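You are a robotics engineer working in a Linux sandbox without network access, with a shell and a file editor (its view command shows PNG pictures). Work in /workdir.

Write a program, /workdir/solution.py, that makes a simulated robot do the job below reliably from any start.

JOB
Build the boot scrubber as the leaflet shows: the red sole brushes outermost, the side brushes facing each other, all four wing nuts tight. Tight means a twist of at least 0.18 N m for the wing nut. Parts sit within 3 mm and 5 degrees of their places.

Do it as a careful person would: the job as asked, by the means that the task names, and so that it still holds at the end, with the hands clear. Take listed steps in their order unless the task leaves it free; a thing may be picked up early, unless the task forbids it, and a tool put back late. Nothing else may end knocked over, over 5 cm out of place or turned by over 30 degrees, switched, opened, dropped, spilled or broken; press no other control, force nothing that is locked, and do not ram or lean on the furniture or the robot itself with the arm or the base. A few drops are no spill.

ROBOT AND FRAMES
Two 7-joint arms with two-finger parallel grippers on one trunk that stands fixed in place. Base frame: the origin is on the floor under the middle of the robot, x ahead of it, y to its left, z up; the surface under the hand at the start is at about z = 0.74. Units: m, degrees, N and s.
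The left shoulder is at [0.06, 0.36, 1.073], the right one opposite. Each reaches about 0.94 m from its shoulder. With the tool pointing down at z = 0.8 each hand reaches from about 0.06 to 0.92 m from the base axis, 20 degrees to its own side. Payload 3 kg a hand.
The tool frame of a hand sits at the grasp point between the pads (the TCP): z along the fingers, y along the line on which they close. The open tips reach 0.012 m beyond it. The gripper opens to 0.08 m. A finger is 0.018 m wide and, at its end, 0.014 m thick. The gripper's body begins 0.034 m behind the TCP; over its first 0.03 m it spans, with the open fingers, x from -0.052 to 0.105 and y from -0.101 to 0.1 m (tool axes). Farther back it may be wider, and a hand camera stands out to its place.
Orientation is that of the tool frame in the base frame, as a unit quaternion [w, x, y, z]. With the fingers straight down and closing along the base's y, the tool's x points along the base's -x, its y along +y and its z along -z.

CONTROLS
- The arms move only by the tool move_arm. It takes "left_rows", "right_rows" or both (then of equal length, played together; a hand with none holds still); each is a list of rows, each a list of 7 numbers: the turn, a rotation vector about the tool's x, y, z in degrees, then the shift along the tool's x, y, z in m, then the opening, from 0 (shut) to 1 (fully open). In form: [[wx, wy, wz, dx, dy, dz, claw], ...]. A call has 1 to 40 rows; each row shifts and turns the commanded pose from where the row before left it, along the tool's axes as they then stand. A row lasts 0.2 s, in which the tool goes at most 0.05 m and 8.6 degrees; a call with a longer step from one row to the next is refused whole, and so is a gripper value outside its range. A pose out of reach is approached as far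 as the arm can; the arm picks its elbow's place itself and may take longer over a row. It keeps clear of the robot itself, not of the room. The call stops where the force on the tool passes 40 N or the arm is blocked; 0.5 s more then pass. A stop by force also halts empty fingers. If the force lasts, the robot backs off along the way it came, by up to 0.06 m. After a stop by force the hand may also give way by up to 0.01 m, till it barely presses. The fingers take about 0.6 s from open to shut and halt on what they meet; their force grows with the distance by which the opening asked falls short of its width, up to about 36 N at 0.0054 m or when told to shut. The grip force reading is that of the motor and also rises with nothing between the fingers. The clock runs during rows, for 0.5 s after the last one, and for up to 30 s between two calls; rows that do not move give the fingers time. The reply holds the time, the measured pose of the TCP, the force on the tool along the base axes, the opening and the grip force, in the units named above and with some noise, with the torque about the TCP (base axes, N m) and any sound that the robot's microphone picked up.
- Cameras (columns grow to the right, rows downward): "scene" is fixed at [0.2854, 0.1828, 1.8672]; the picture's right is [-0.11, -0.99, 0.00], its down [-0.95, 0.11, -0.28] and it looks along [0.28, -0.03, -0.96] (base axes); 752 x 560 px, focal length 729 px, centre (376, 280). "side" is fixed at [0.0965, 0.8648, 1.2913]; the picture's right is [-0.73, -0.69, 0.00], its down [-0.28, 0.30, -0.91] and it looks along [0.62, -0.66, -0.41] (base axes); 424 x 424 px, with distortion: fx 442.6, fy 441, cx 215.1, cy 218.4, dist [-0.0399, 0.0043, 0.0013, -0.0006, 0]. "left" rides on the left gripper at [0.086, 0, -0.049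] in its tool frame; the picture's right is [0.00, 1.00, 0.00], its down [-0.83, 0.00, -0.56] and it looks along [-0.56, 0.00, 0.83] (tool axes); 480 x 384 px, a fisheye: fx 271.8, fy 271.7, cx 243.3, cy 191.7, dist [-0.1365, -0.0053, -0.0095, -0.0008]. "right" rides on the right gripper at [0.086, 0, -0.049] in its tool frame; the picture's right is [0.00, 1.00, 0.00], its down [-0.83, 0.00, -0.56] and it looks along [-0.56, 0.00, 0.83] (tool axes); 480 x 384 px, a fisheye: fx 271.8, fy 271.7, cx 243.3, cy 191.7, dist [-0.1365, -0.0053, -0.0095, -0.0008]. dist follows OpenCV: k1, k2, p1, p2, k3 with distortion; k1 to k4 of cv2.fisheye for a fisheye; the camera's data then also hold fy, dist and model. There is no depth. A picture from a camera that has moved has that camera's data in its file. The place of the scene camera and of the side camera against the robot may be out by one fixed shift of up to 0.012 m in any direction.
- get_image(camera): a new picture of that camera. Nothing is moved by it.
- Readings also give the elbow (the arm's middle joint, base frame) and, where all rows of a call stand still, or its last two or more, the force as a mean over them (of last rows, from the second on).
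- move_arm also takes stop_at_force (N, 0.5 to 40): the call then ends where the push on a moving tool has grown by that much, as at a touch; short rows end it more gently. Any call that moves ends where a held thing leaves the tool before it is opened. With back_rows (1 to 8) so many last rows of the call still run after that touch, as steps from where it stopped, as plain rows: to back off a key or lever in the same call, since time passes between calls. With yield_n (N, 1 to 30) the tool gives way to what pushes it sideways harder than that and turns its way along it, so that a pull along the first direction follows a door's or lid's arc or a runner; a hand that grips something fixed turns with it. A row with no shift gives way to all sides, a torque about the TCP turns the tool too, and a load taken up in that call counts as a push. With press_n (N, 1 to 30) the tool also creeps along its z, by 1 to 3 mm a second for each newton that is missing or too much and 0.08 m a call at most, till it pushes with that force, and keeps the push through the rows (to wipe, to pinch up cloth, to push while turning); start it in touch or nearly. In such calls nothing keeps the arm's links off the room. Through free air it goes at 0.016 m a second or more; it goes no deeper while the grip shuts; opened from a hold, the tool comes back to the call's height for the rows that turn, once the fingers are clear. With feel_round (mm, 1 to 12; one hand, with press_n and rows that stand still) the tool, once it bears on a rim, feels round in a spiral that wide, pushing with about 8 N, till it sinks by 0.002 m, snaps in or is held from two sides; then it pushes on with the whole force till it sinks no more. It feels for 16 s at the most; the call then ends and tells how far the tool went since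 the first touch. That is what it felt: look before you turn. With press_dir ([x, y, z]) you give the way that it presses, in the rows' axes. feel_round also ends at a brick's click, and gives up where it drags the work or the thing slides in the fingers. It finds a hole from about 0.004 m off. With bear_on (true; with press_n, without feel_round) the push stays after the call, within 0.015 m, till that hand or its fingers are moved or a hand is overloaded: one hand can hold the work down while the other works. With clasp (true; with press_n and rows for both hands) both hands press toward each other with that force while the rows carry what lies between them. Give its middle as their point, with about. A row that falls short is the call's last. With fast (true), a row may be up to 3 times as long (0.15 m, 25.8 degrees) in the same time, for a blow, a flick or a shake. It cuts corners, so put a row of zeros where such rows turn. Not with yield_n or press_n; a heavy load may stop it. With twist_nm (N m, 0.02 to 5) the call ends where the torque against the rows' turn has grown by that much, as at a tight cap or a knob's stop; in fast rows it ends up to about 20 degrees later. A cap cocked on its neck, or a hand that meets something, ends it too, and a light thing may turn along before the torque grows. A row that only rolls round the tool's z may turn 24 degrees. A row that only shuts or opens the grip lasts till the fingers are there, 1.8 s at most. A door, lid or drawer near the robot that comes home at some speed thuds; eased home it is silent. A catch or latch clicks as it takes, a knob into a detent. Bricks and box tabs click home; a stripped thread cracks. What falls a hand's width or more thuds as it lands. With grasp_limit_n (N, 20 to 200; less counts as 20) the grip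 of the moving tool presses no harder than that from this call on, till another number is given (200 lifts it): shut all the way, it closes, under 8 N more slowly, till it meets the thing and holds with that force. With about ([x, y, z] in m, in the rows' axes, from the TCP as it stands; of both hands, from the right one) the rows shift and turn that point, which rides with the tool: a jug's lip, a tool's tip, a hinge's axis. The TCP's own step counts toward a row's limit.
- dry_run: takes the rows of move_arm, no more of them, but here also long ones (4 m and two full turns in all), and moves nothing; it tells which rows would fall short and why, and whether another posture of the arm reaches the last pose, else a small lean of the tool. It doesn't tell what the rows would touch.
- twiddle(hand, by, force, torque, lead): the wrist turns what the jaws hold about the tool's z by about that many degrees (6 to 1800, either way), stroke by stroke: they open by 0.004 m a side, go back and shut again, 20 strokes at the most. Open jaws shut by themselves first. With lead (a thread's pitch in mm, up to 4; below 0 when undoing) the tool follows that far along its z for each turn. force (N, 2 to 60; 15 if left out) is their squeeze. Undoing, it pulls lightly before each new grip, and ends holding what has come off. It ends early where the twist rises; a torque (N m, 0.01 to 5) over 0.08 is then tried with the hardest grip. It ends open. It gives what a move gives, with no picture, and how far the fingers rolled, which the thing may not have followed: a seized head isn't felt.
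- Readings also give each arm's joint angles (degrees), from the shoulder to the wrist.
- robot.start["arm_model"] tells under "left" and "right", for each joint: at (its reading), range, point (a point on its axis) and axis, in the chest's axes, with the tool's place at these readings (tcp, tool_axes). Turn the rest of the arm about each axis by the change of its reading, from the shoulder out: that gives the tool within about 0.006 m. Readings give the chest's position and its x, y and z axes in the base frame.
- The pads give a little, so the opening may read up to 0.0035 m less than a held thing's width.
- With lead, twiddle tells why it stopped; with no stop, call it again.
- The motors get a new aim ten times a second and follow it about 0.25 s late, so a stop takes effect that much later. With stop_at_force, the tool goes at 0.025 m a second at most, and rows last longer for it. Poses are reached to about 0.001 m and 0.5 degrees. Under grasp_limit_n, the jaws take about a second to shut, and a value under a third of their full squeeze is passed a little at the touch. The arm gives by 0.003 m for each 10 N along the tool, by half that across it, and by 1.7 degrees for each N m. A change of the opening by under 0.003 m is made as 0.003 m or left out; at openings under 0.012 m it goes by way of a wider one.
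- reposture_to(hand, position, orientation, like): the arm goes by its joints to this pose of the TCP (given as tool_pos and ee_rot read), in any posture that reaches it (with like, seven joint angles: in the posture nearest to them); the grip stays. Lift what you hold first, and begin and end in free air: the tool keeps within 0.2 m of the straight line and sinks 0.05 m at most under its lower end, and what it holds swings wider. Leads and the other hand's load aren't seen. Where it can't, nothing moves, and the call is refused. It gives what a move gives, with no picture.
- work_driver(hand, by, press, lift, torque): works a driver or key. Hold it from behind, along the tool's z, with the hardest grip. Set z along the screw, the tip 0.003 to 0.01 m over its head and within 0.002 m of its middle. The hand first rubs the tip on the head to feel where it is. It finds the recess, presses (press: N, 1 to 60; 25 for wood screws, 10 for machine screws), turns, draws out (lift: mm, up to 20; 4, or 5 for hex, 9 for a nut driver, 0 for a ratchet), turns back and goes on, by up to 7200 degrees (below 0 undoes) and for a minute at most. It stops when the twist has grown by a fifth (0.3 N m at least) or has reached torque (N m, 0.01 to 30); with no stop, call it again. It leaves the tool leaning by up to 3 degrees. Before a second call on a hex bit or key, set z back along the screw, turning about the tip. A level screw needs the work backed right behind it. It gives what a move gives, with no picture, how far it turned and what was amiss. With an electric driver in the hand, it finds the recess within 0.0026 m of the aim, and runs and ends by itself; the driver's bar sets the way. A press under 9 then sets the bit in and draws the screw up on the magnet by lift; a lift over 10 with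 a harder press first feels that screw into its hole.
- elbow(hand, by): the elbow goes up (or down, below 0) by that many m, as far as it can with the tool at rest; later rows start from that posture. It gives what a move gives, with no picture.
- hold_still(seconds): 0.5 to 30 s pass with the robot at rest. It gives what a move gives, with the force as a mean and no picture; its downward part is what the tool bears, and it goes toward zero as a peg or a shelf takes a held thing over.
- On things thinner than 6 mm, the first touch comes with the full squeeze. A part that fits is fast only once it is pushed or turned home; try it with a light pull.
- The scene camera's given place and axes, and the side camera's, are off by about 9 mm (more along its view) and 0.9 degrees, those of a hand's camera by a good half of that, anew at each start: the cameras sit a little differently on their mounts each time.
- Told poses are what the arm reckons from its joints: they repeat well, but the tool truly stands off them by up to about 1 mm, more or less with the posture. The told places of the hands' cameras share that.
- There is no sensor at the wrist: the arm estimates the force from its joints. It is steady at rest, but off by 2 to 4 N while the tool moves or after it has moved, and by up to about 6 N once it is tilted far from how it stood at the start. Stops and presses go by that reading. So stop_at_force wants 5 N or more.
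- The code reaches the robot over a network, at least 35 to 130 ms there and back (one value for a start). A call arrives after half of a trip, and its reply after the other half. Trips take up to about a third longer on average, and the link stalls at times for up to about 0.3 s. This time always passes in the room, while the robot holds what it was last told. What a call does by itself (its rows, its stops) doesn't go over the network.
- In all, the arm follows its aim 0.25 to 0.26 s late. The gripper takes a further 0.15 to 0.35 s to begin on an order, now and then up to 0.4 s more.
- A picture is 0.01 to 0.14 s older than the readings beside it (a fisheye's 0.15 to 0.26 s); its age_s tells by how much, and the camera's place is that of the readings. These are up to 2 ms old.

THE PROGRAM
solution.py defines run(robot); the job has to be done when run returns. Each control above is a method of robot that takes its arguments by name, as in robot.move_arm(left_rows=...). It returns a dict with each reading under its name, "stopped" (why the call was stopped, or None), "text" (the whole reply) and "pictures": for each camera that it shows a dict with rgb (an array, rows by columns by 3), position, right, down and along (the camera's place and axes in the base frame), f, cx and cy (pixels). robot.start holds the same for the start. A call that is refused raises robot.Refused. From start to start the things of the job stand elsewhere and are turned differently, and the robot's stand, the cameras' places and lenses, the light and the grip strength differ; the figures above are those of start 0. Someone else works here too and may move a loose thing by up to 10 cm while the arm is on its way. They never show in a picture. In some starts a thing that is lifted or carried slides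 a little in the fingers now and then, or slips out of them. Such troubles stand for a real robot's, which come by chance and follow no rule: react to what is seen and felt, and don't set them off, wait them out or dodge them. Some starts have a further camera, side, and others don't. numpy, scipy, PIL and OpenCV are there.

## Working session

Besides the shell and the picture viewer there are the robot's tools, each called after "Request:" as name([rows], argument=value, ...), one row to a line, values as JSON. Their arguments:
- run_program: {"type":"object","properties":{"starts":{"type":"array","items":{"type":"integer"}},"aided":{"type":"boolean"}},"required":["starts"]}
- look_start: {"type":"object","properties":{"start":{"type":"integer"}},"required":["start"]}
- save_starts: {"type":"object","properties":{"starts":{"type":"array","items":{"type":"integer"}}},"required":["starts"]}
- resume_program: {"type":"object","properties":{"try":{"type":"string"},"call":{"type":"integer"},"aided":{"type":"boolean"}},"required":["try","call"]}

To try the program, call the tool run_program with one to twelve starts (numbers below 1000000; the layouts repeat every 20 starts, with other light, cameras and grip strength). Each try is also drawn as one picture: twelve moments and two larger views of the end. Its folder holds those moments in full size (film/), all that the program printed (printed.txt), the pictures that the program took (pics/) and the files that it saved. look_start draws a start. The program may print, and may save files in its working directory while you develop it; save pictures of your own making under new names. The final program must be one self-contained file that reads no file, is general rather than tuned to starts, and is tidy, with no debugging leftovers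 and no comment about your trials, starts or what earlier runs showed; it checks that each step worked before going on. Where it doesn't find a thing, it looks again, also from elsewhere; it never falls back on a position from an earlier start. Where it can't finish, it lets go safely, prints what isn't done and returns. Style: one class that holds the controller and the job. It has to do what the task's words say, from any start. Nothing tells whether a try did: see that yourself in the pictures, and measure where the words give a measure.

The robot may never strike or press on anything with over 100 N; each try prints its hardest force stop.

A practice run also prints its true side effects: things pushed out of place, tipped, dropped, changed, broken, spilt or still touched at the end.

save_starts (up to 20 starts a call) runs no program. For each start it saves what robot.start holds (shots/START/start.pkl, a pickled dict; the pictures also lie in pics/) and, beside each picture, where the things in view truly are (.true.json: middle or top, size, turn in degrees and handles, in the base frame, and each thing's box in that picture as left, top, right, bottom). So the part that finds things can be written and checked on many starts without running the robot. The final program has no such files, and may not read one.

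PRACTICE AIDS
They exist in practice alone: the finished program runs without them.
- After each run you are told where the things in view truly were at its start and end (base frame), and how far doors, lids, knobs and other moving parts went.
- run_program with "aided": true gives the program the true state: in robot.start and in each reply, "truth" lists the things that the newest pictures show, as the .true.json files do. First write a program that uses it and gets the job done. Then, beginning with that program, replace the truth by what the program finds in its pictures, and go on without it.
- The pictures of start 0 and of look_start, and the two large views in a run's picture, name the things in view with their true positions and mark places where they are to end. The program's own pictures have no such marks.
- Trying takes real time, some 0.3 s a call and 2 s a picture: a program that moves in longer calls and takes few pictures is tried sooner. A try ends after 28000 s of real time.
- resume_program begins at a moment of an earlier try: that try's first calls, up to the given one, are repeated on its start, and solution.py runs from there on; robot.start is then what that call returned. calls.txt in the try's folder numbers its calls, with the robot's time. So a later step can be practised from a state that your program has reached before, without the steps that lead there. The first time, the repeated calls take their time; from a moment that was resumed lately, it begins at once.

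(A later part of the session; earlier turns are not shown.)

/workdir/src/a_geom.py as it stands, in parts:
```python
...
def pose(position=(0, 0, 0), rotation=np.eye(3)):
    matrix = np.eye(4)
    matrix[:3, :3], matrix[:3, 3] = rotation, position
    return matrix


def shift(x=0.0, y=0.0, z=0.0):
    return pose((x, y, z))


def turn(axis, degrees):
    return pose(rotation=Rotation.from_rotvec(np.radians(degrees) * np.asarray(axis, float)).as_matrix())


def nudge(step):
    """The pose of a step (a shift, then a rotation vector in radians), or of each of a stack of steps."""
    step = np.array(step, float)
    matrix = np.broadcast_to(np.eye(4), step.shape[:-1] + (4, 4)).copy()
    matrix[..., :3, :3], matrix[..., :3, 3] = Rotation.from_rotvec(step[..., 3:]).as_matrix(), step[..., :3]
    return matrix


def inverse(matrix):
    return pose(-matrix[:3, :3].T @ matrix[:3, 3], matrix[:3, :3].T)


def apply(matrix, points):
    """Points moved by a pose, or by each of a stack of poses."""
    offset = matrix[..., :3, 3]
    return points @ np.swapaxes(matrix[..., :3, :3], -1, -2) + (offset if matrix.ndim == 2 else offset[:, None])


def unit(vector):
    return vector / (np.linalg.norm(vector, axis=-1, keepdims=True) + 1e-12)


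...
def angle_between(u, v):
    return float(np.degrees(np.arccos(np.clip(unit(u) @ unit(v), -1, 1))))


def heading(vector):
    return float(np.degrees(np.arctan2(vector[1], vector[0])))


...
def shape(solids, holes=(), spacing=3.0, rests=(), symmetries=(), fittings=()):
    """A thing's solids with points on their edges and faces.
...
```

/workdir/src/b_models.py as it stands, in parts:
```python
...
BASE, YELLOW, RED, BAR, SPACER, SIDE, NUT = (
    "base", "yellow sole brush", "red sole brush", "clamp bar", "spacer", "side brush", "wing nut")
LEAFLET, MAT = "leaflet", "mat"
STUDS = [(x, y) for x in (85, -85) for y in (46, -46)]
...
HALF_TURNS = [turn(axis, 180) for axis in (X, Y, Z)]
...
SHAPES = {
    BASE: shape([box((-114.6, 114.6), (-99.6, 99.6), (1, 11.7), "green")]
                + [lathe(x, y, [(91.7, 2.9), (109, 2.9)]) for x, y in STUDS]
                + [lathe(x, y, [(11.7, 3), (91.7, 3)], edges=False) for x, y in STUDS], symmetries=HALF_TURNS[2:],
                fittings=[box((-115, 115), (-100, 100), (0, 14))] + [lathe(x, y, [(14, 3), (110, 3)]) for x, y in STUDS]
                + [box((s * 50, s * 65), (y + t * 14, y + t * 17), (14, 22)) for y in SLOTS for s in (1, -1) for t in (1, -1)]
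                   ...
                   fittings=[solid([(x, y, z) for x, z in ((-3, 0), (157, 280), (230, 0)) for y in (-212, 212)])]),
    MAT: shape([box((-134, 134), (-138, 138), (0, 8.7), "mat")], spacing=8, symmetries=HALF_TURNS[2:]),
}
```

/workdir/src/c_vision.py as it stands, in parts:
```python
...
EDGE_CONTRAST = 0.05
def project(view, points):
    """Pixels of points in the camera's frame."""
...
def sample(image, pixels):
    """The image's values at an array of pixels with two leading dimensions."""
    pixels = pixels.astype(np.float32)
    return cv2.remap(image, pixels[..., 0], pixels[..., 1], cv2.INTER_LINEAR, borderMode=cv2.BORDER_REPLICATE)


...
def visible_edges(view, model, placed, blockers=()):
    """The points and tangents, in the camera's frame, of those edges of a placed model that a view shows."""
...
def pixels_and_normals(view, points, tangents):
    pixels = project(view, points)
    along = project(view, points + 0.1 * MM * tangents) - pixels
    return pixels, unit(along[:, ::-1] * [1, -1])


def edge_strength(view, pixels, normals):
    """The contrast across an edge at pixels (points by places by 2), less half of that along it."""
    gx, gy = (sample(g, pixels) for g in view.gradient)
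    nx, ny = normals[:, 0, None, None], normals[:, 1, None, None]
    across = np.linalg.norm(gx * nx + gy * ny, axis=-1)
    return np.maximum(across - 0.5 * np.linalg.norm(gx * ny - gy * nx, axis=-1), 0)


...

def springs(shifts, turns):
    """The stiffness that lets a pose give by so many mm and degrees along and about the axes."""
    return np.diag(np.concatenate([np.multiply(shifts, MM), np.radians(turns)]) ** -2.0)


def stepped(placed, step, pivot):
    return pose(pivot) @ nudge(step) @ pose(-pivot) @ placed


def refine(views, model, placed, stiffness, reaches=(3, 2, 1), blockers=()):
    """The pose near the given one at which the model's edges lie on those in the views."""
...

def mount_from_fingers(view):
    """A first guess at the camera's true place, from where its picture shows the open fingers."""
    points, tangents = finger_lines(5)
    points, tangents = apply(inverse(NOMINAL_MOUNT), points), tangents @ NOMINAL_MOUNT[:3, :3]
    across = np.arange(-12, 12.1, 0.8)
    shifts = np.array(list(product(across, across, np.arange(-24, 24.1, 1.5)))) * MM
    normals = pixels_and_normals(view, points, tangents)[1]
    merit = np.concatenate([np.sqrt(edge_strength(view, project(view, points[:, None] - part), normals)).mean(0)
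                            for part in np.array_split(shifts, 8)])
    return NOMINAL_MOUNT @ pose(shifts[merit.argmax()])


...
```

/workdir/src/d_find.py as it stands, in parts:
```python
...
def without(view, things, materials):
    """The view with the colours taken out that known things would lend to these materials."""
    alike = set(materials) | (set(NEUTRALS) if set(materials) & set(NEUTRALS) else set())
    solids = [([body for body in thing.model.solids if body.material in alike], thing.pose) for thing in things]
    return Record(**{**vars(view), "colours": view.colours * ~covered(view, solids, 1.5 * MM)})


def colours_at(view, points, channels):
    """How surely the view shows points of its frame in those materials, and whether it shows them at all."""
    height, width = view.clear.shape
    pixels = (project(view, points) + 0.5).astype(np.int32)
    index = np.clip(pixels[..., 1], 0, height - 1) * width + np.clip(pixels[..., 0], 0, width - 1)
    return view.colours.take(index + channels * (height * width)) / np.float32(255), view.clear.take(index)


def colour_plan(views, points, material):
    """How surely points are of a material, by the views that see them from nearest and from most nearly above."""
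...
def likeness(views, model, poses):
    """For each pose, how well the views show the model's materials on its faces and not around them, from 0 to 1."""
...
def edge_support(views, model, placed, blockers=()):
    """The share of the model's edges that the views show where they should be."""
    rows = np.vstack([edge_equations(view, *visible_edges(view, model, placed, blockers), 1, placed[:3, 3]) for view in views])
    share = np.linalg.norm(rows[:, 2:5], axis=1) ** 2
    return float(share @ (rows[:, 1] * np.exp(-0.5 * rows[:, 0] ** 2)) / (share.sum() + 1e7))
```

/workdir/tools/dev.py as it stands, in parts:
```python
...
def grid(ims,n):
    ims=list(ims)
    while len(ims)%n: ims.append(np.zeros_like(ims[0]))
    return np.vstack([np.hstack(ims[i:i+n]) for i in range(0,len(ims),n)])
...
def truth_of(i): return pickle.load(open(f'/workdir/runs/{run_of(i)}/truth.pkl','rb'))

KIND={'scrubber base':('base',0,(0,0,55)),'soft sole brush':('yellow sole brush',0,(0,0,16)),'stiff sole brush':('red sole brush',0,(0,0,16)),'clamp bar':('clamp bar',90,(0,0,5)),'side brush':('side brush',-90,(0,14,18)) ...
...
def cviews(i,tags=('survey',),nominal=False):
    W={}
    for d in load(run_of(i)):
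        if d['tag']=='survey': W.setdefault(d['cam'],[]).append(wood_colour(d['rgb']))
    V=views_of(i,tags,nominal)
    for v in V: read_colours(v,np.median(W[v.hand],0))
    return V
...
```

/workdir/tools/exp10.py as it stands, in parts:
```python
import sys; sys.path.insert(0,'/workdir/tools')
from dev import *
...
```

View /workdir/v/a.png

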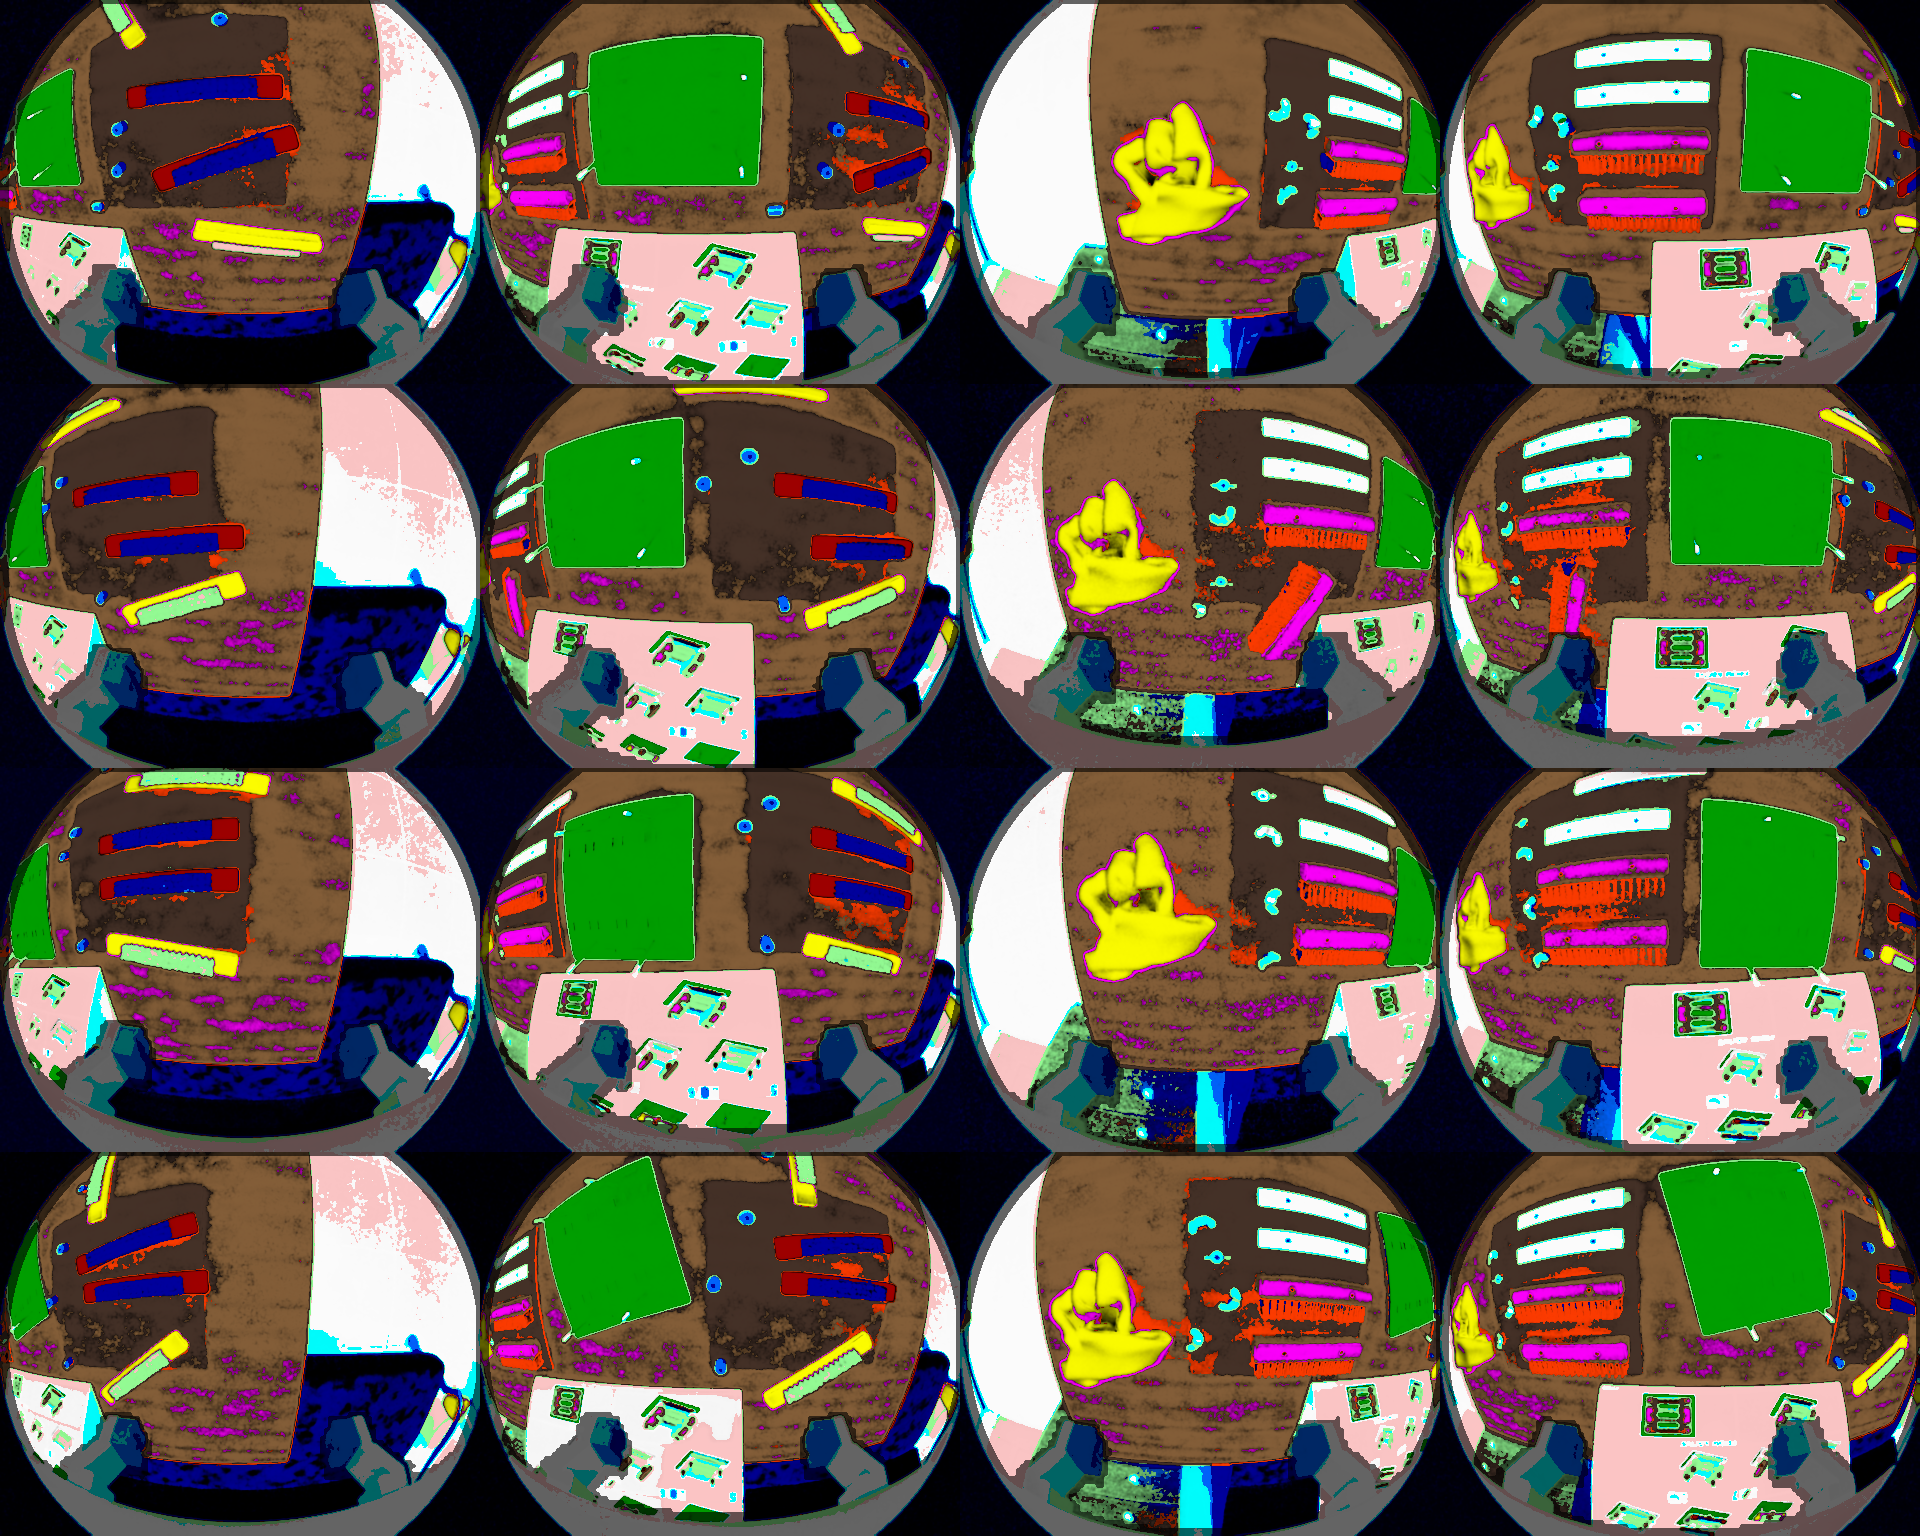

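```bash
cd /workdir; python - <<'E'
b=open('src/b_models.py').read()
b=b.replace('LEAFLET, MAT = "leaflet", "mat"','LEAFLET, WIDE_MAT, SQUARE_MAT = "leaflet", "wide mat", "square mat"\nMAT_TOP = TABLE + 8.7 * MM')
b=b.replace('''    MAT: shape([box((-134, 134), (-138, 138), (0, 8.7), "mat")], spacing=8, symmetries=HALF_TURNS[2:]),
''','''    WIDE_MAT: shape([box((-131, 131), (-142, 142), (0, 8.7), "mat")], spacing=8, symmetries=HALF_TURNS[2:]),
    SQUARE_MAT: shape([box((-136, 136), (-135, 135), (0, 8.7), "mat")], spacing=8, symmetries=HALF_TURNS[2:]),
''')
open('src/b_models.py','w').write(b)
E
cat > src/e_map.py <<'E'


# ---------------------------------------------------------------- the table seen from above, one cell to a millimetre

MAP_CORNER, MAP_SIZE = np.float32([0.15, -0.8]), (1000, 1600)


def cells(points):
    """The map's indices under points."""
    return tuple(np.clip(((points[..., k] - MAP_CORNER[k]) / MM + 0.5).astype(np.int32), 0, MAP_SIZE[k] - 1) for k in (0, 1))


def map_points(heights, step):
    """The points on a height map at every so many cells."""
    x, y = np.meshgrid(*(MAP_CORNER[k] + np.arange(0, MAP_SIZE[k], step, dtype=np.float32) * MM for k in (0, 1)), indexing="ij")
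    return np.dstack([x, y, heights[::step, ::step]])


def height_map(things, ground=TABLE):
    heights = np.full(MAP_SIZE, ground, np.float32)
    for thing in things:
        for body in thing.model.obstacles:
            rows, columns = cells(apply(thing.pose, body.corners))
            x, y = (MAP_CORNER[k] + np.arange(c.min(), c.max() + 1) * MM for k, c in enumerate((rows, columns)))
            normals = body.normals @ thing.pose[:3, :3].T
            top, bottom = np.inf, -np.inf
            for (a, b, c), d in zip(normals, body.offsets - normals @ thing.pose[:3, 3]):
                level = -(a * x[:, None] + b * y + d) / (c if abs(c) > 1e-9 else 1e-9)
                top, bottom = (np.minimum(top, level), bottom) if c >= -1e-9 else (top, np.maximum(bottom, level))
            patch = heights[rows.min():rows.max() + 1, columns.min():columns.max() + 1]
            np.maximum(patch, np.where(top > bottom, top, 0), out=patch)
    return heights


def widened(image, radius):
    return cv2.dilate(image, cv2.getStructuringElement(cv2.MORPH_ELLIPSE, (2 * radius + 1,) * 2))


def largest_patch(mask):
    _, labels, stats, _ = cv2.connectedComponentsWithStats(mask.astype(np.uint8))
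    return (labels == 1 + stats[1:, cv2.CC_STAT_AREA].argmax()) if len(stats) > 1 else mask


def full_size(image):
    return cv2.resize(image.astype(np.float32), MAP_SIZE[::-1])


def table_top(views):
    """Which cells lie over the table."""
    wood = colour_plan(views, map_points(height_map([]), 4), "wood") > 0.6
    wood = largest_patch(cv2.morphologyEx(wood.astype(np.uint8), cv2.MORPH_OPEN, np.ones((4, 4))))
    return full_size(cv2.fillConvexPoly(np.zeros(wood.shape, np.uint8), cv2.convexHull(cv2.findNonZero(wood.astype(np.uint8))), 1)) > 0.5


def cloth_heights(views, things, table):
    """The table's height with a heap where the cloth lies."""
    views = [without(view, things, ["yellow"]) for view in views]
    cloth = (colour_plan(views, map_points(height_map([]) + 0.015, 4), "yellow") > 0.5) & table[::4, ::4]
    cloth = largest_patch(cv2.morphologyEx(cloth.astype(np.uint8), cv2.MORPH_CLOSE, np.ones((7, 7))))
    depth = cv2.distanceTransform(cloth.astype(np.uint8), cv2.DIST_L2, 3) * 4 * MM
    return full_size(TABLE + np.minimum(3 * depth, np.minimum(0.02 + depth, 0.06)))


# ---------------------------------------------------------------- searching for poses

def best_views(views, point, count=3):
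    def worth(view):
        ray = point - view.camera[:3, 3]
        around = point + 0.03 * np.array([X, -X, Y, -Y, 0 * Z])
        return colours_at(view, apply(inverse(view.camera), around), 0)[1].mean() * ray[2] ** 2 / (ray @ ray) ** 2
    return sorted(views, key=worth, reverse=True)[:count]


def grounded(model, placed, floors):
    """The pose made level if it nearly is, and set on the nearest floor; also how freely it may still be fitted."""
    ups = placed[:3, :3].T * np.sign(placed[2, :3])[:, None]
    up = ups[ups[:, 2].argmax()]
    small = model.size.max() < 0.05
    level = angle_between(up, Z) < (14 if small else 2.5)
    if level:
        placed = stepped(placed, [0, 0, 0, *np.cross(up, Z)], apply(placed, model.middle))
    rises = np.array(floors) - apply(placed, model.corners)[:, 2].min()
    rise = rises[np.abs(rises).argmin()]
    resting = abs(rise) < 4.5 * MM
    tilt = 0.05 if level else 3 if small else 0.5
    return shift(z=rise * resting) @ placed, springs((4, 4, 0.05 if resting else 3), (tilt, tilt, 10))


def fit(views, kind, placed, heights, blockers=()):
    """The thing fitted to the edges in the views from a pose near its own, with a merit from 0 to 1."""
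    model = SHAPES[kind]
    if len(model.rests) > 1:
        placed = refine(views, model, placed, springs((4, 4, 3), (5, 5, 10)), (3, 2, 1), blockers)
        floors = [TABLE, MAT_TOP, heights[cells(apply(placed, model.middle))]]
        placed = refine(views, model, *grounded(model, placed, floors), (2, 1, 1), blockers)
    else:
        placed = refine(views, model, placed, springs((10, 10, 0.01), (0.01, 0.01, 5)), (6, 4, 3, 2, 1), blockers)
    colour, edges = likeness(views, model, placed[None])[0], edge_support(views, model, placed, blockers)
    return Record(kind=kind, model=model, pose=placed, merit=float(np.sqrt(colour * edges)), colour=colour, edges=edges)


def locate(views, kind, spots, heights, blockers=()):
    """The best fit of a thing that lies in any attitude with its middle over one of the spots."""
    model, random, guesses = SHAPES[kind], np.random.default_rng(0), []
    for rest in model.rests:
        centred = rest @ pose(-model.middle)
        half = apply(centred, model.corners).max(0)
        steps = np.zeros((300, 6))
        steps[:, :3] = spots[random.integers(len(spots), size=300)] - Z * apply(centred, model.corners)[:, 2].min()
        steps[:, 5] = random.uniform(-np.pi, np.pi, 300)
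        stride = half[:2].min() / 3
        spread = np.array([half[0] / 4, half[1] / 3, 3 * MM, 0.08, min(0.08, 3 * MM / half[0]), 1.5 * stride / half[:2].max()])
        spread[2:5] *= len(model.rests) > 1
        frames = nudge(steps)
        for scale, keep in ((1, 12), (1, 8), (0.7, 6), (0.6, 4), (0.4, 3), (0.3, 2), (0.2, 2), (0, 1)):
            merits = likeness(views, model, frames @ centred)
            best = frames[np.argsort(-merits)[:keep]]
            frames = np.vstack([best, best[random.integers(keep, size=70)] @ nudge(random.normal(size=(70, 6)) * spread * scale)])
        guesses.append((merits.max(), best[0] @ centred))
    enough = 0.75 * max(merit for merit, _ in guesses)
    return max((fit(views, kind, placed, heights, blockers) for merit, placed in guesses if merit >= enough), key=lambda thing: thing.merit)


def search(views, kinds, known, region, wanted, least=0.4):
    """Up to so many things of these kinds, which look alike, that the views show in a region besides the known ones."""
    model, found = SHAPES[kinds[0]], []
    materials = {name for kind in kinds for name in SHAPES[kind].materials}
    heights = height_map(known)
    points, region = map_points(heights, 4), region[::4, ::4].copy()
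    views = [without(view, known, materials) for view in views]
    size = np.median(model.size) / (4 * MM)
    for _ in range(wanted + 5):
        plan = np.zeros(region.shape, np.float32)
        plan[region] = np.max([colour_plan(views, points[region] + 0.7 * min(model.size) * Z, name) for name in materials], axis=0)
        strength = cv2.GaussianBlur(plan, (0, 0), size / 3)
        if strength.max() < 0.2 or len(found) == wanted:
            break
        peak = points[np.unravel_index(strength.argmax(), strength.shape)]
        near = np.linalg.norm(points[..., :2] - peak[:2], axis=-1) < 0.55 * model.size.max()
        spots = points[near & (strength > 0.6 * strength.max())]
        thing = max((locate(best_views(views, peak), kind, spots, heights) for kind in kinds), key=lambda thing: thing.merit)
        if thing.merit > least and region[tuple(c // 4 for c in cells(apply(thing.pose, thing.model.middle)))]:
            found.append(thing)
            views = [without(view, [thing], materials) for view in views]
        else:
            region &= ~(near & (strength > 0.4 * strength.max()))
    return found
E
cat >> tools/dev.py <<'E'
def drawmap(V,things,z=.752,cell=.002,box=(1.0,.3,.62,-.62),labels=True):
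    xs=np.arange(box[0],box[1],-cell); ys=np.arange(box[2],box[3],-cell)
    P=np.stack([*np.meshgrid(xs,ys,indexing='ij'),np.full((len(xs),len(ys)),z)],-1); acc=0;W=0
    for v in V:
        px=project(v,apply(inverse(v.camera),P.reshape(-1,3))).reshape(len(xs),-1,2); ok=sample(v.clear.astype(np.float32),px)>.99
        r=P-v.camera[:3,3]; w=ok*(np.abs(r[...,2])/np.linalg.norm(r,axis=-1))**40+1e-30
        acc=acc+sample(v.rgb,px)*w[...,None]; W=W+w
    im=(acc/W[...,None]).astype(np.uint8)[:,:,::-1].copy()
    f=lambda p:np.column_stack([(box[2]-p[:,1])/cell,(box[0]-p[:,0])/cell]).round().astype(np.int32)
    for t in things:
        for b in t.model.solids: cv2.polylines(im,[cv2.convexHull(f(apply(t.pose,b.corners)))],True,(255,0,255) if t.kind!=NUT else (255,255,0),1)
        if labels: cv2.putText(im,'%.0f'%(100*t.merit),tuple(int(x) for x in f(t.pose[None,:3,3])[0]+[8,-6]),0,.4,(255,255,255))
    return im
def compare(i,things):
    out=[]
    for t in truth_of(i):
        k=KIND[t['name']][0]; c=[x for x in things if x.kind==k]
        C=np.array(t['centre']); cen=np.array(KIND[t['name']][2])*MM
        if not c: out.append((k,None,None)); continue
        x=min(c,key=lambda x:np.linalg.norm(apply(x.pose,cen)-C)); e=(apply(x.pose,cen)-C)/MM
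        tl=angle_between(x.pose[:3,2],Z); dt=min(abs(tl-t['tilt']),abs(180-tl-t['tilt']) if k in(BAR,SPACER,SIDE) else 999)
        out.append((k,e,dt))
    return out
E
cat > /tmp/a.py <<'E'
import sys; sys.path.insert(0,'/workdir/tools')
from dev import *
cv2.setNumThreads(1)
ims=[]; R={}
for i in map(int,sys.argv[2:]):
    V=cviews(i); t0=time.process_time(); table=table_top(V); K=[]
    for kinds,n in (([BASE],1),([LEAFLET],1),([WIDE_MAT,SQUARE_MAT],2),([RED],2),([YELLOW],2),([BAR],2),([SIDE],2),([SPACER,NUT],8)):
        K+=search(V,kinds,K,table,n,.25)
    print(i,'%.1fs'%(time.process_time()-t0),' '.join('%s%.0f/%.0f'%(t.kind[:2],100*t.colour,100*t.edges) for t in K))
    print('    ',[(k[:6],None if e is None else e.round(0).tolist(),None if e is None else round(d)) for k,e,d in compare(i,K) if e is None or np.linalg.norm(e)>3 or d>5],flush=True)
    im=drawmap(V,K); cv2.putText(im,str(i),(5,25),0,.9,(255,255,0),2); ims.append(im)
    pickle.dump([(t.kind,t.pose,t.merit) for t in K],open(f'v/found{i}.pkl','wb'))
cv2.imwrite(f'v/{sys.argv[1]}.png',grid(ims,3))
E
export OMP_NUM_THREADS=1 OPENBLAS_NUM_THREADS=1; python /tmp/a.py a 0 1 2 3 4 5 6 7 8 > /tmp/o1 2>&1 & python /tmp/a.py b 9 10 11 12 13 14 15 16 17 18 19 > /tmp/o2 2>&1; wait; cat /tmp/o1 /tmp/o2
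```

```text
0 7.8s ba92/70 le68/58 wi56/42 wi42/41 re71/56 re69/50 ye62/76 ye63/54 cl89/83 cl89/84 si54/85 si53/86 wi72/54 wi61/58 wi70/59 sp58/60 sp63/65 sp64/73 sp67/69 wi54/54
     [('red so', [-2.0, -1.0, 1.0], 5), ('yellow', [-2.0, 1.0, 2.0], 4), ('yellow', [-0.0, -1.0, 1.0], 6), ('spacer', [-1.0, 2.0, -1.0], 59), ('wing n', [-0.0, 0.0, 2.0], 17)]
1 8.5s ba65/14 le69/62 wi46/30 sq39/54 re68/54 re72/56 ye66/60 ye62/48 cl85/70 cl80/72 si51/79 si48/64 sp69/59 wi64/55 wi61/54 wi53/53 wi58/48 sp50/59 sp27/25 sp43/53
     [('base', [-9.0, -1.0, -1.0], 0), ('red so', [1.0, -0.0, 4.0], 12), ('red so', [-2.0, 0.0, 3.0], 13), ('side b', [-1.0, 2.0, 1.0], 6), ('spacer', [90.0, -9.0, 9.0], 0), ('wing n', [3.0, -1.0, -7.0], 162)]
2 8.7s ba90/67 le61/38 wi48/33 sq39/45 re70/64 re72/59 ye62/60 ye63/62 cl86/58 cl85/69 si61/58 si58/82 sp70/67 sp69/68 wi57/49 sp69/68 wi63/55 sp54/57 wi56/49 wi35/20
     [('red so', [-1.0, 1.0, 2.0], 7), ('yellow', [5.0, 1.0, -7.0], 12), ('red so', [2.0, 1.0, 2.0], 9), ('clamp ', [0.0, 0.0, 1.0], 7), ('side b', [1.0, -11.0, 5.0], 10), ('wing n', [-57.0, 5.0, -0.0], 0)]
3 7.2s ba91/70 le72/60 sq52/49 sq49/55 re62/51 re64/71 ye62/68 ye58/61 cl87/71 cl86/80 si53/81 si54/79 wi69/56 sp64/72 sp66/75 sp65/59 wi68/59 wi65/59 sp64/70 wi38/20
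     [('red so', [2.0, 1.0, -5.0], 16), ('yellow', [-1.0, 1.0, 3.0], 12), ('red so', [2.0, 0.0, -7.0], 9)]
4 6.9s ba91/73 le59/65 sq52/59 sq44/61 re71/67 re71/73 ye65/70 ye57/61 cl82/55 cl83/66 si54/68 si59/70 wi66/51 sp70/72 sp64/69 sp70/73 wi58/57 wi58/55 wi59/60 sp42/69
     [('yellow', [-1.0, 0.0, 2.0], 7), ('red so', [2.0, 1.0, 1.0], 7), ('clamp ', [-0.0, -0.0, 5.0], 25), ('side b', [1.0, -2.0, -3.0], 4)]
5 8.5s ba91/67 wi44/26 ye61/58 cl87/76 cl85/73 si59/60 wi79/58 wi72/63 sp69/64 sp61/66 sp44/70 wi42/21 wi35/21 wi42/24
     [('red so', None, None), ('yellow', [-1.0, -2.0, 3.0], 2), ('yellow', [-318.0, -38.0, 3.0], 5), ('red so', None, None), ('side b', [-1.0, -8.0, -0.0], 0), ('side b', [-87.0, -8.0, -0.0], 0), ('spacer', [-99.0, 29.0, 11.0], 90), ('wing n', [-53.0, 44.0, -0.0], 0)]
6 7.8s ba92/68 le59/39 sq48/47 sq41/43 re74/54 re70/60 ye64/63 ye68/61 cl86/76 cl87/71 si53/84 si58/65 wi67/58 wi51/51 sp66/63 wi59/51 sp63/59 sp37/30 sp61/74 wi38/20
     [('red so', [-1.0, 0.0, 1.0], 5), ('side b', [2.0, -5.0, -9.0], 0), ('spacer', [-114.0, -59.0, -0.0], 0)]
7 7.9s ba67/17 le58/56 sq47/43 sq43/50 re73/64 re73/57 ye70/68 cl86/63 cl83/75 si55/82 si49/79 wi47/43 wi66/67 wi70/54 wi67/64 sp67/73 sp68/72 wi59/57 sp67/74
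     [('base', [10.0, -7.0, -1.0], 0), ('red so', [-2.0, 2.0, 2.0], 5), ('yellow', [-261.0, 12.0, -2.0], 8), ('red so', [1.0, 2.0, 2.0], 8), ('spacer', [133.0, 34.0, 9.0], 0)]
8 9.3s ba90/69 sq60/45 sq51/55 re75/49 ye70/75 cl56/43 cl34/20 si55/45 si55/81 wi42/27 wi41/22 wi35/30 wi38/21 wi49/31 wi35/23 wi48/35 wi37/23
     [('red so', [-77.0, -56.0, 1.0], 4), ('yellow', [-313.0, -184.0, -12.0], 93), ('clamp ', [292.0, 127.0, 3.0], 82), ('clamp ', [236.0, 127.0, 3.0], 82), ('side b', [-18.0, 6.0, 1.0], 1), ('spacer', None, None), ('spacer', None, None), ('spacer', None, None), ('spacer', None, None), ('wing n', [-216.0, 90.0, 6.0], 42), ('wing n', [-29.0, 60.0, -5.0], 132), ('wing n', [-71.0, 59.0, -3.0], 42)]
9 9.0s ba91/68 le76/74 sq46/52 wi43/35 re74/59 re64/55 ye63/62 ye66/66 cl84/73 cl84/76 si55/78 si52/74 wi55/53 sp64/57 sp61/65 sp62/64 wi48/57 wi36/24 wi37/17 wi50/58
     [('red so', [-3.0, 0.0, 2.0], 5), ('clamp ', [0.0, 1.0, -8.0], 3), ('clamp ', [1.0, 1.0, -9.0], 0), ('spacer', [164.0, -227.0, 9.0], 0), ('wing n', [1.0, 1.0, -8.0], 0), ('wing n', [1.0, 0.0, -9.0], 0), ('wing n', [2.0, 1.0, -8.0], 0)]
10 8.5s ba91/65 le69/58 sq45/53 sq46/51 re75/57 re72/55 ye67/60 ye67/62 cl86/73 cl86/77 si58/83 si55/84 sp33/28 wi66/56 sp63/70 sp68/66 wi57/54 wi67/58 wi28/38 sp44/59
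     [('red so', [-1.0, 0.0, 1.0], 6), ('red so', [0.0, 0.0, 1.0], 7), ('clamp ', [0.0, -1.0, 1.0], 5), ('spacer', [164.0, -163.0, 9.0], 0), ('wing n', [-66.0, -1.0, 0.0], 0)]
11 7.9s ba69/17 le62/33 wi47/46 sq49/45 re71/64 re70/69 ye65/68 ye64/56 cl86/69 cl87/74 si56/61 si55/83 wi71/57 sp65/74 wi60/59 sp59/74 sp70/68 wi60/55 wi59/59 sp45/71
     [('base', [12.0, 12.0, -1.0], 0), ('red so', [-2.0, 1.0, 2.0], 10), ('side b', [1.0, -7.0, 1.0], 4), ('wing n', [2.0, -0.0, 3.0], 33)]
12 7.1s ba91/70 le65/38 sq51/40 sq42/19 re73/63 re66/64 ye68/60 ye61/64 cl86/71 cl84/52 si60/73 si58/84 wi71/51 sp72/69 wi63/52 wi65/58 wi57/51 sp68/69 sp57/66 sp46/72
     [('red so', [3.0, 0.0, -7.0], 12), ('yellow', [-1.0, -0.0, 2.0], 9), ('yellow', [-3.0, 0.0, 2.0], 5), ('red so', [-0.0, -0.0, 2.0], 8), ('clamp ', [0.0, 1.0, 3.0], 11)]
13 9.0s ba91/69 sq43/45 wi46/43 re74/66 ye68/64 cl55/44 cl39/26 si56/71 si53/82 wi37/27 wi45/23 wi38/21 wi42/27 wi38/26 wi37/24 wi38/27 wi48/25
     [('red so', [-66.0, 0.0, 2.0], 8), ('yellow', [-254.0, -36.0, -1.0], 10), ('red so', [0.0, 0.0, 2.0], 8), ('clamp ', [295.0, 125.0, 1.0], 82), ('clamp ', [239.0, 125.0, 1.0], 82), ('spacer', None, None), ('spacer', None, None), ('spacer', None, None), ('spacer', None, None), ('wing n', [-201.0, -35.0, 11.0], 40), ('wing n', [-25.0, 56.0, 3.0], 39), ('wing n', [-91.0, 56.0, 3.0], 39)]
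14 9.3s ba88/59 wi43/22 wi51/50 re74/67 ye66/64 cl39/21 cl50/60 si60/67 si57/76 wi36/25 wi33/22 wi31/23 wi38/21 wi34/29 wi39/27 wi39/30 wi40/20
     [('red so', [-48.0, 8.0, 2.0], 8), ('yellow', [-246.0, -81.0, -3.0], 13), ('red so', [2.0, 0.0, 2.0], 8), ('clamp ', [295.0, 144.0, -2.0], 62), ('clamp ', [232.0, 150.0, -2.0], 62), ('spacer', None, None), ('spacer', None, None), ('spacer', None, None), ('spacer', None, None), ('wing n', [44.0, 91.0, -0.0], 0), ('wing n', [-46.0, 37.0, -0.0], 0), ('wing n', [-90.0, 59.0, -2.0], 90)]
15 10.2s ba71/28 le66/47 sq35/35 sq49/57 re70/69 ye66/66 ye66/58 cl85/71 cl86/68 si59/72 si54/80 wi65/64 wi68/55 sp73/60 wi65/67 sp68/72 wi68/63 sp67/64 wi40/18
     [('base', [11.0, -16.0, -1.0], 0), ('red so', [-150.0, 28.0, 2.0], 8), ('red so', [2.0, -1.0, 2.0], 8), ('side b', [3.0, -3.0, -9.0], 0), ('spacer', [-140.0, -110.0, -0.0], 0)]
16 7.5s ba92/68 wi41/41 ye65/58 cl86/77 cl86/74 si61/61 wi74/64 wi52/53 sp44/52 wi53/45 wi41/25 wi41/26
     [('red so', None, None), ('yellow', [-347.0, -63.0, 0.0], 0), ('red so', None, None), ('side b', [1.0, -8.0, -0.0], 0), ('side b', [-85.0, -8.0, -0.0], 0), ('spacer', [-1.0, -0.0, 2.0], 13), ('spacer', [-198.0, 176.0, -7.0], 13), ('spacer', [-256.0, 170.0, -7.0], 13), ('spacer', [-311.0, 200.0, -7.0], 13), ('wing n', [-1.0, 1.0, -2.0], 5), ('wing n', [0.0, -1.0, 2.0], 166)]
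17 7.5s ba90/73 le69/64 sq47/24 sq40/23 re72/60 re72/69 ye71/58 ye66/59 cl86/71 cl85/61 si57/59 si36/57 wi77/60 sp73/66 sp72/68 wi73/56 wi72/57 sp55/62 sp52/66 wi60/52
     [('red so', [-2.0, -1.0, 1.0], 5), ('yellow', [2.0, -2.0, 2.0], 12), ('red so', [0.0, -1.0, 2.0], 9), ('side b', [0.0, -4.0, -1.0], 5), ('side b', [-29.0, -5.0, -0.0], 0)]
18 6.8s ba92/70 wi58/47 wi45/45 re63/58 re68/61 ye65/68 ye67/63 cl86/80 cl88/71 si52/63 si51/80 sp69/64 wi77/60 wi67/60 wi65/54 sp69/70 sp62/65 sp45/62 wi57/57
     [('red so', [-3.0, -1.0, 2.0], 7), ('yellow', [-3.0, -0.0, 1.0], 5), ('red so', [1.0, 2.0, 3.0], 3), ('side b', [-1.0, -7.0, -0.0], 0), ('wing n', [-1.0, -1.0, 1.0], 11)]
19 7.8s ba89/61 le59/36 sq51/49 wi35/26 re73/56 re74/52 ye62/63 ye69/57 cl87/76 cl87/81 si55/63 si45/38 wi71/56 sp61/57 sp61/64 sp67/63 sp67/63 wi65/52 wi67/55 sp31/22
     [('red so', [-4.0, 0.0, 2.0], 7), ('yellow', [-1.0, -0.0, 3.0], 12), ('yellow', [-3.0, 0.0, 1.0], 5), ('side b', [3.0, -1.0, -3.0], 8), ('side b', [-22.0, 1.0, -9.0], 81), ('wing n', [-0.0, 2.0, 2.0], 21)]
```

```bash
cd /workdir; python - <<'E'
a=open('src/c_vision.py').read()
a=a.replace('''def springs(shifts, turns):
    """The stiffness that lets a pose give by so many mm and degrees along and about the axes."""
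    return np.diag(np.concatenate([np.multiply(shifts, MM), np.radians(turns)]) ** -2.0)
''','''def springs(shifts, turns, frame=np.eye(4)):
    """The stiffness that lets a pose give by so many mm and degrees along and about the axes of a frame."""
    axes = np.kron(np.eye(2), frame[:3, :3])
    return axes * np.concatenate([np.multiply(shifts, MM), np.radians(turns)]) ** -2.0 @ axes.T
''')
a=a.replace('''def mount_from_fingers(''','''def slid(views, model, placed, way, span, blockers=()):
    """The pose shifted along a way, by up to the span, to where the model's edges meet the most contrast."""
    shifts, merit = np.linspace(-span, span, 41)[:, None] * way, np.zeros(41)
    for view in views:
        points, tangents = visible_edges(view, model, placed, blockers)
        if len(points):
            pixels = project(view, points[:, None] + shifts @ view.camera[:3, :3])
            strength = edge_strength(view, pixels, pixels_and_normals(view, points, tangents)[1])
            merit += (strength / (strength + EDGE_CONTRAST)).sum(0)
    return pose(shifts[merit.argmax()] * merit.any()) @ placed


def mount_from_fingers(''')
open('src/c_vision.py','w').write(a)
e=open('src/e_map.py').read()
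i=e.index('def grounded'); j=e.index('def search')
e=e[:i]+'''def upright_axis(placed):
    """That one of the pose's six axis directions which points most nearly up."""
    axes = np.vstack([placed[:3, :3].T, -placed[:3, :3].T])
    return axes[axes[:, 2].argmax()]


def tipped(model, placed, up):
    """The pose turned about the thing's middle till its most upright axis points this way."""
    now = upright_axis(placed)
    return stepped(placed, [0, 0, 0, *unit(np.cross(now, up)) * np.radians(angle_between(now, up))], apply(placed, model.middle))


def lowest(model, placed):
    return apply(placed, model.corners)[:, 2].min()


def judged(views, kind, placed, blockers=(), credit=1.0):
    """A thing at a pose, with a merit from 0 to 1 for how well the views bear it out."""
    model = SHAPES[kind]
    colour, edges = likeness(views, model, placed[None])[0], edge_support(views, model, placed, blockers)
    return Record(kind=kind, model=model, pose=placed, merit=credit * float(np.sqrt(colour * edges)), colour=colour, edges=edges)


def fit_level(views, kind, placed, blockers=(), span=12 * MM):
    """The thing fitted to the views without a change of its height or tilt."""
    model = SHAPES[kind]
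    for way in placed[:3, :3].T:
        if abs(way[2]) < 0.7:
            placed = slid(views, model, placed, unit(way * [1, 1, 0]), min(span, np.ptp(apply(placed, model.corners) @ way) / 8), blockers)
    return judged(views, kind, refine(views, model, placed, springs((4, 4, 0.01), (0.01, 0.01, 10)), (3, 2, 1, 1), blockers), blockers)


def fit(views, kind, placed, heights, blockers=()):
    """The best fit near a pose: lying level on what is under it, or else leaning."""
    model = SHAPES[kind]
    level = tipped(model, placed, Z)
    if len(model.rests) == 1:
        return max((fit_level(views, kind, level @ turn(Z, yaw)) for yaw in (0, 90)), key=merit_of)
    floors = np.unique(heights[cells(apply(level, model.patches[:, :3]))].round(4))
    fits = [fit_level(views, kind, shift(z=floor - lowest(model, level)) @ level, blockers) for floor in {floors[0], floors[-1]}]
    if model.size.max() > 0.05:
        along = placed[:3, 0]
        placed = slid(views, model, tipped(model, placed, unit(Z - along[2] * along)), along, 12 * MM, blockers)
        stiffness = springs((4, 4, 3), (0.01, 3, 10), turn(Z, heading(along)))
    else:
        stiffness = springs((4, 4, 3), (10, 10, 10))
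    placed = refine(views, model, placed, stiffness, (3, 2, 1, 1), blockers)
    rise = min(floors - lowest(model, placed), key=abs)
    if abs(rise) < 4 * MM or lowest(model, placed) < floors[0]:
        placed = refine(views, model, shift(z=rise) @ placed, stiffness + springs((99, 99, 0.01), (99, 99, 99)), (2, 1), blockers)
    return max(*fits, judged(views, kind, placed, blockers, 0.95 if len(floors) > 1 else 0.88), key=merit_of)


def merit_of(thing):
    return thing.merit


def locate(views, kind, spots, heights, blockers=()):
    """The best fit of a thing that lies in any attitude with its middle over one of the spots."""
    model, random, guesses = SHAPES[kind], np.random.default_rng(0), []
    for rest in model.rests:
        centred = rest @ pose(-model.middle)
        half = apply(centred, model.corners).max(0)
        steps = np.zeros((300, 6))
        steps[:, :3] = spots[random.integers(len(spots), size=300)] - Z * lowest(model, centred)
        steps[:, 5] = random.uniform(-np.pi, np.pi, 300) * (0.1 if kind == LEAFLET else 1)
        spread = np.array([half[0] / 4, half[1] / 3, 3 * MM, 0.08, min(0.08, 3 * MM / half[0]), 0.5 * half[:2].min() / half[:2].max()])
        spread[2:5] *= len(model.rests) > 1
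        frames = nudge(steps)
        for scale, keep in ((1, 12), (1, 8), (0.7, 6), (0.6, 4), (0.4, 3), (0.3, 2), (0.2, 2), (0.1, 2), (0, 1)):
            merits = likeness(views, model, frames @ centred)
            best = frames[np.argsort(-merits)[:keep]]
            frames = np.vstack([best, best[random.integers(keep, size=70)] @ nudge(random.normal(size=(70, 6)) * spread * scale)])
        guesses.append((merits.max(), best[0] @ centred))
    enough = 0.75 * max(merit for merit, _ in guesses)
    return max((fit(views, kind, placed, heights, blockers) for merit, placed in guesses if merit >= enough), key=merit_of)


'''+e[j:].replace('key=lambda thing: thing.merit','key=merit_of')
open('src/e_map.py','w').write(e)
E
cat > /tmp/run2.sh <<'E'
export OMP_NUM_THREADS=1 OPENBLAS_NUM_THREADS=1; cd /workdir; python $1 a 0 1 2 3 4 5 6 7 8 > /tmp/o1 2>&1 & python $1 b 9 10 11 12 13 14 15 16 17 18 19 > /tmp/o2 2>&1; wait; cat /tmp/o1 /tmp/o2
E
sed -i 's/K+=search(V,kinds,K,table,n,.25)/K+=search(V,kinds,K,table,n,.3 if n<8 else .4)/; s/or d>5/or d>9/' /tmp/a.py; cp /tmp/a.py tools/find20.py; bash /tmp/run2.sh tools/find20.py
```

```text
0 10.0s ba92/70 le68/33 sq55/50 sq43/49 re69/57 re74/62 ye61/73 ye61/57 cl89/83 cl89/84 si54/85 si53/86 wi72/53 wi61/58 wi70/59 sp55/65 sp63/65 sp64/73 sp66/70 wi47/57
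     []
1 12.0s ba66/15 le70/60 wi44/34 sq41/51 re70/49 re71/46 ye66/60 ye61/51 cl85/75 cl80/71 si52/79 si47/74 sp69/59 wi64/55 sp55/59 wi62/55 wi48/50 wi59/49 sp45/49 sp51/62
     [('base', [-13.0, -7.0, -1.0], 0)]
2 12.6s ba90/67 le61/37 wi43/45 sq39/45 re72/62 re74/65 ye68/53 ye64/62 cl86/71 cl83/70 si59/77 si58/82 sp70/67 sp61/57 sp69/69 wi57/49 sp68/68 wi63/55 wi56/49
     [('wing n', [-57.0, 5.0, -0.0], 0)]
3 13.3s ba91/70 le72/60 sq52/49 sq47/43 re72/59 re70/64 ye60/67 ye64/60 cl87/71 cl86/80 si53/81 si53/79 wi70/56 sp62/72 sp65/75 sp67/59 wi68/59 wi64/59 sp64/70
     []
4 10.9s ba91/73 le60/65 sq52/59 wi43/40 re71/68 re73/66 ye63/62 ye54/59 cl84/67 cl83/72 si59/70 si51/79 sp71/71 wi67/51 sp64/69 sp70/73 wi59/57 wi58/55 wi59/60 sp46/69
     []
5 14.2s ba91/67 wi45/22 ye65/60 cl87/75 cl85/73 si55/84 wi79/58 wi72/63 sp59/57 sp61/71 sp44/70
     [('red so', None, None), ('yellow', [-318.0, -36.0, 1.0], 6), ('red so', None, None), ('side b', [-87.0, -1.0, -0.0], 0), ('spacer', [-0.0, 0.0, -9.0], 0), ('spacer', [-99.0, 29.0, 2.0], 90), ('wing n', [-53.0, 44.0, -0.0], 0)]
6 12.3s ba92/68 le56/61 sq47/47 sq45/58 re76/63 re64/52 ye65/66 ye66/61 cl86/75 cl87/71 si56/82 si53/84 wi67/58 sp66/63 wi59/51 sp62/59 wi51/50 sp61/74 sp48/34 wi44/56
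     [('spacer', [-5.0, -2.0, -0.0], 0)]
7 11.8s ba66/30 le59/38 wi44/50 sq38/56 re73/65 re70/66 ye68/65 cl87/68 cl83/75 si55/82 si49/79 wi66/67 wi70/54 wi67/64 sp68/73 sp68/72 wi60/57 sp69/74 sp47/71
     [('base', [-6.0, 6.0, -1.0], 0), ('yellow', [-260.0, 13.0, -3.0], 4)]
8 15.0s ba90/69 sq60/45 sq51/56 re65/53 ye68/74 cl44/33 cl88/75 si58/70 si55/80
     [('red so', [-74.0, -56.0, -0.0], 0), ('yellow', [-314.0, -184.0, -12.0], 90), ('clamp ', [-57.0, 1.0, -0.0], 0), ('spacer', None, None), ('spacer', None, None), ('spacer', None, None), ('spacer', None, None), ('wing n', None, None), ('wing n', None, None), ('wing n', None, None)]
9 12.8s ba91/68 le76/74 sq36/58 wi43/38 re74/59 re65/57 ye62/62 ye68/69 cl81/67 cl84/61 si55/78 si51/74 wi62/45 sp61/65 sp64/56 sp61/65 wi55/48 wi47/46
     [('clamp ', [0.0, 0.0, -9.0], 0), ('spacer', [164.0, -227.0, 9.0], 0)]
10 11.7s ba91/65 le69/58 sq46/38 sq35/49 re72/56 re71/53 ye67/58 ye67/61 cl86/77 cl85/79 si57/83 si55/84 wi66/56 sp63/70 wi57/54 wi67/58 sp68/67 sp45/59 wi45/54 sp39/68
     []
11 10.0s ba50/21 le70/57 sq49/50 sq44/49 re75/66 re70/65 ye61/63 ye66/58 cl87/74 cl85/68 si52/80 si55/83 wi71/57 sp64/74 sp67/74 wi61/59 sp70/68 wi56/57 wi59/59 sp46/71
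     [('base', [-8.0, -20.0, -1.0], 0)]
12 9.7s ba90/70 le67/56 sq49/45 wi41/41 re72/69 re70/63 ye69/59 ye69/66 cl87/69 cl84/61 si59/75 si58/84 wi70/51 sp72/69 wi64/52 wi65/58 wi58/51 sp68/69 sp58/66 sp47/72
     []
13 17.1s ba91/69 sq43/32 wi47/39 re74/64 ye67/58 cl50/34 cl87/73 si54/79 si53/82 sp70/69 sp55/64 wi58/54
     [('red so', [-67.0, 0.0, -0.0], 0), ('yellow', [-252.0, -34.0, -3.0], 4), ('clamp ', [56.0, 0.0, -0.0], 0), ('spacer', [-126.0, -15.0, -9.0], 0), ('spacer', [-196.0, -35.0, -9.0], 0), ('wing n', [-182.0, -219.0, 11.0], 90), ('wing n', [-67.0, 0.0, 0.0], 0)]
14 16.6s ba88/59 wi42/22 wi51/50 re72/66 ye65/60 cl87/65 cl78/70 si58/72 si57/76 wi54/56 sp69/54 wi59/49 wi51/53 sp71/71
     [('red so', [-49.0, 8.0, -0.0], 0), ('yellow', [3.0, 1.0, -2.0], 7), ('yellow', [-243.0, -79.0, -4.0], 3), ('spacer', [39.0, -19.0, -0.0], 0), ('spacer', [-110.0, -84.0, -11.0], 90), ('wing n', [-45.0, 23.0, -2.0], 90)]
15 14.3s ba72/29 le70/59 sq37/42 sq48/57 re74/72 ye64/64 ye69/58 cl85/71 cl86/68 si59/72 si54/80 wi65/64 wi66/58 sp73/61 wi66/67 sp67/72 wi69/64 sp66/65
     [('base', [6.0, -4.0, -1.0], 0), ('red so', [-151.0, 29.0, -0.0], 0), ('yellow', [0.0, -1.0, 4.0], 4), ('side b', [3.0, -3.0, -9.0], 0), ('spacer', [-140.0, -109.0, -0.0], 0)]
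16 11.5s ba92/68 wi35/47 ye65/58 cl86/77 cl86/74 si58/82 wi75/65 wi51/53 wi49/44 sp41/59
     [('red so', None, None), ('yellow', [-347.0, -63.0, -1.0], 3), ('red so', None, None), ('side b', [-85.0, -1.0, -0.0], 0), ('spacer', [-197.0, 177.0, -9.0], 0), ('spacer', [-255.0, 171.0, -9.0], 0), ('spacer', [-310.0, 201.0, -9.0], 0)]
17 9.6s ba90/73 le69/64 sq41/25 re72/59 re71/58 ye68/52 ye68/61 cl87/79 cl85/71 si58/81 si51/63 wi79/61 sp73/66 sp71/68 wi72/57 wi72/56 wi58/51 sp52/64 sp53/66
     [('side b', [2.0, 2.0, -9.0], 0)]
18 9.9s ba92/70 sq49/46 sq43/46 re71/59 re69/58 ye64/67 ye67/62 cl86/80 cl88/71 si54/81 si40/83 sp69/64 wi77/60 wi67/60 wi63/55 sp69/70 sp59/66 sp44/62 wi57/57
     [('side b', [-29.0, 0.0, -0.0], 0)]
19 13.2s ba89/61 le61/40 sq51/49 sq39/23 re72/52 re74/52 ye62/59 ye66/54 cl87/76 cl87/81 si53/76 si39/82 wi72/56 sp64/57 sp61/64 sp67/63 sp67/63 wi58/56 wi67/56
     [('side b', [-29.0, 2.0, -0.0], 0)]
```

```bash
cd /workdir; cat > /tmp/b.py <<'E'
import sys; sys.path.insert(0,'/workdir/tools')
from dev import *
ims=[]
for i in (5,8,13,16,1,18):
    V=cviews(i); P=map_points(height_map([]),4)
    w=colour_plan(V,P,'wood'); p=colour_plan(V,P+[0,0,.077],'paper'); t=table_top(V)[::4,::4]
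    im=(np.dstack([p,w,t*.5])*255).astype(np.uint8)[::-1,::-1]
    ims.append(cv2.resize(im,None,fx=1.5,fy=1.5))
cv2.imwrite('v/c.png',grid(ims,3))
E
python /tmp/b.py
```

```text
(no output)
```

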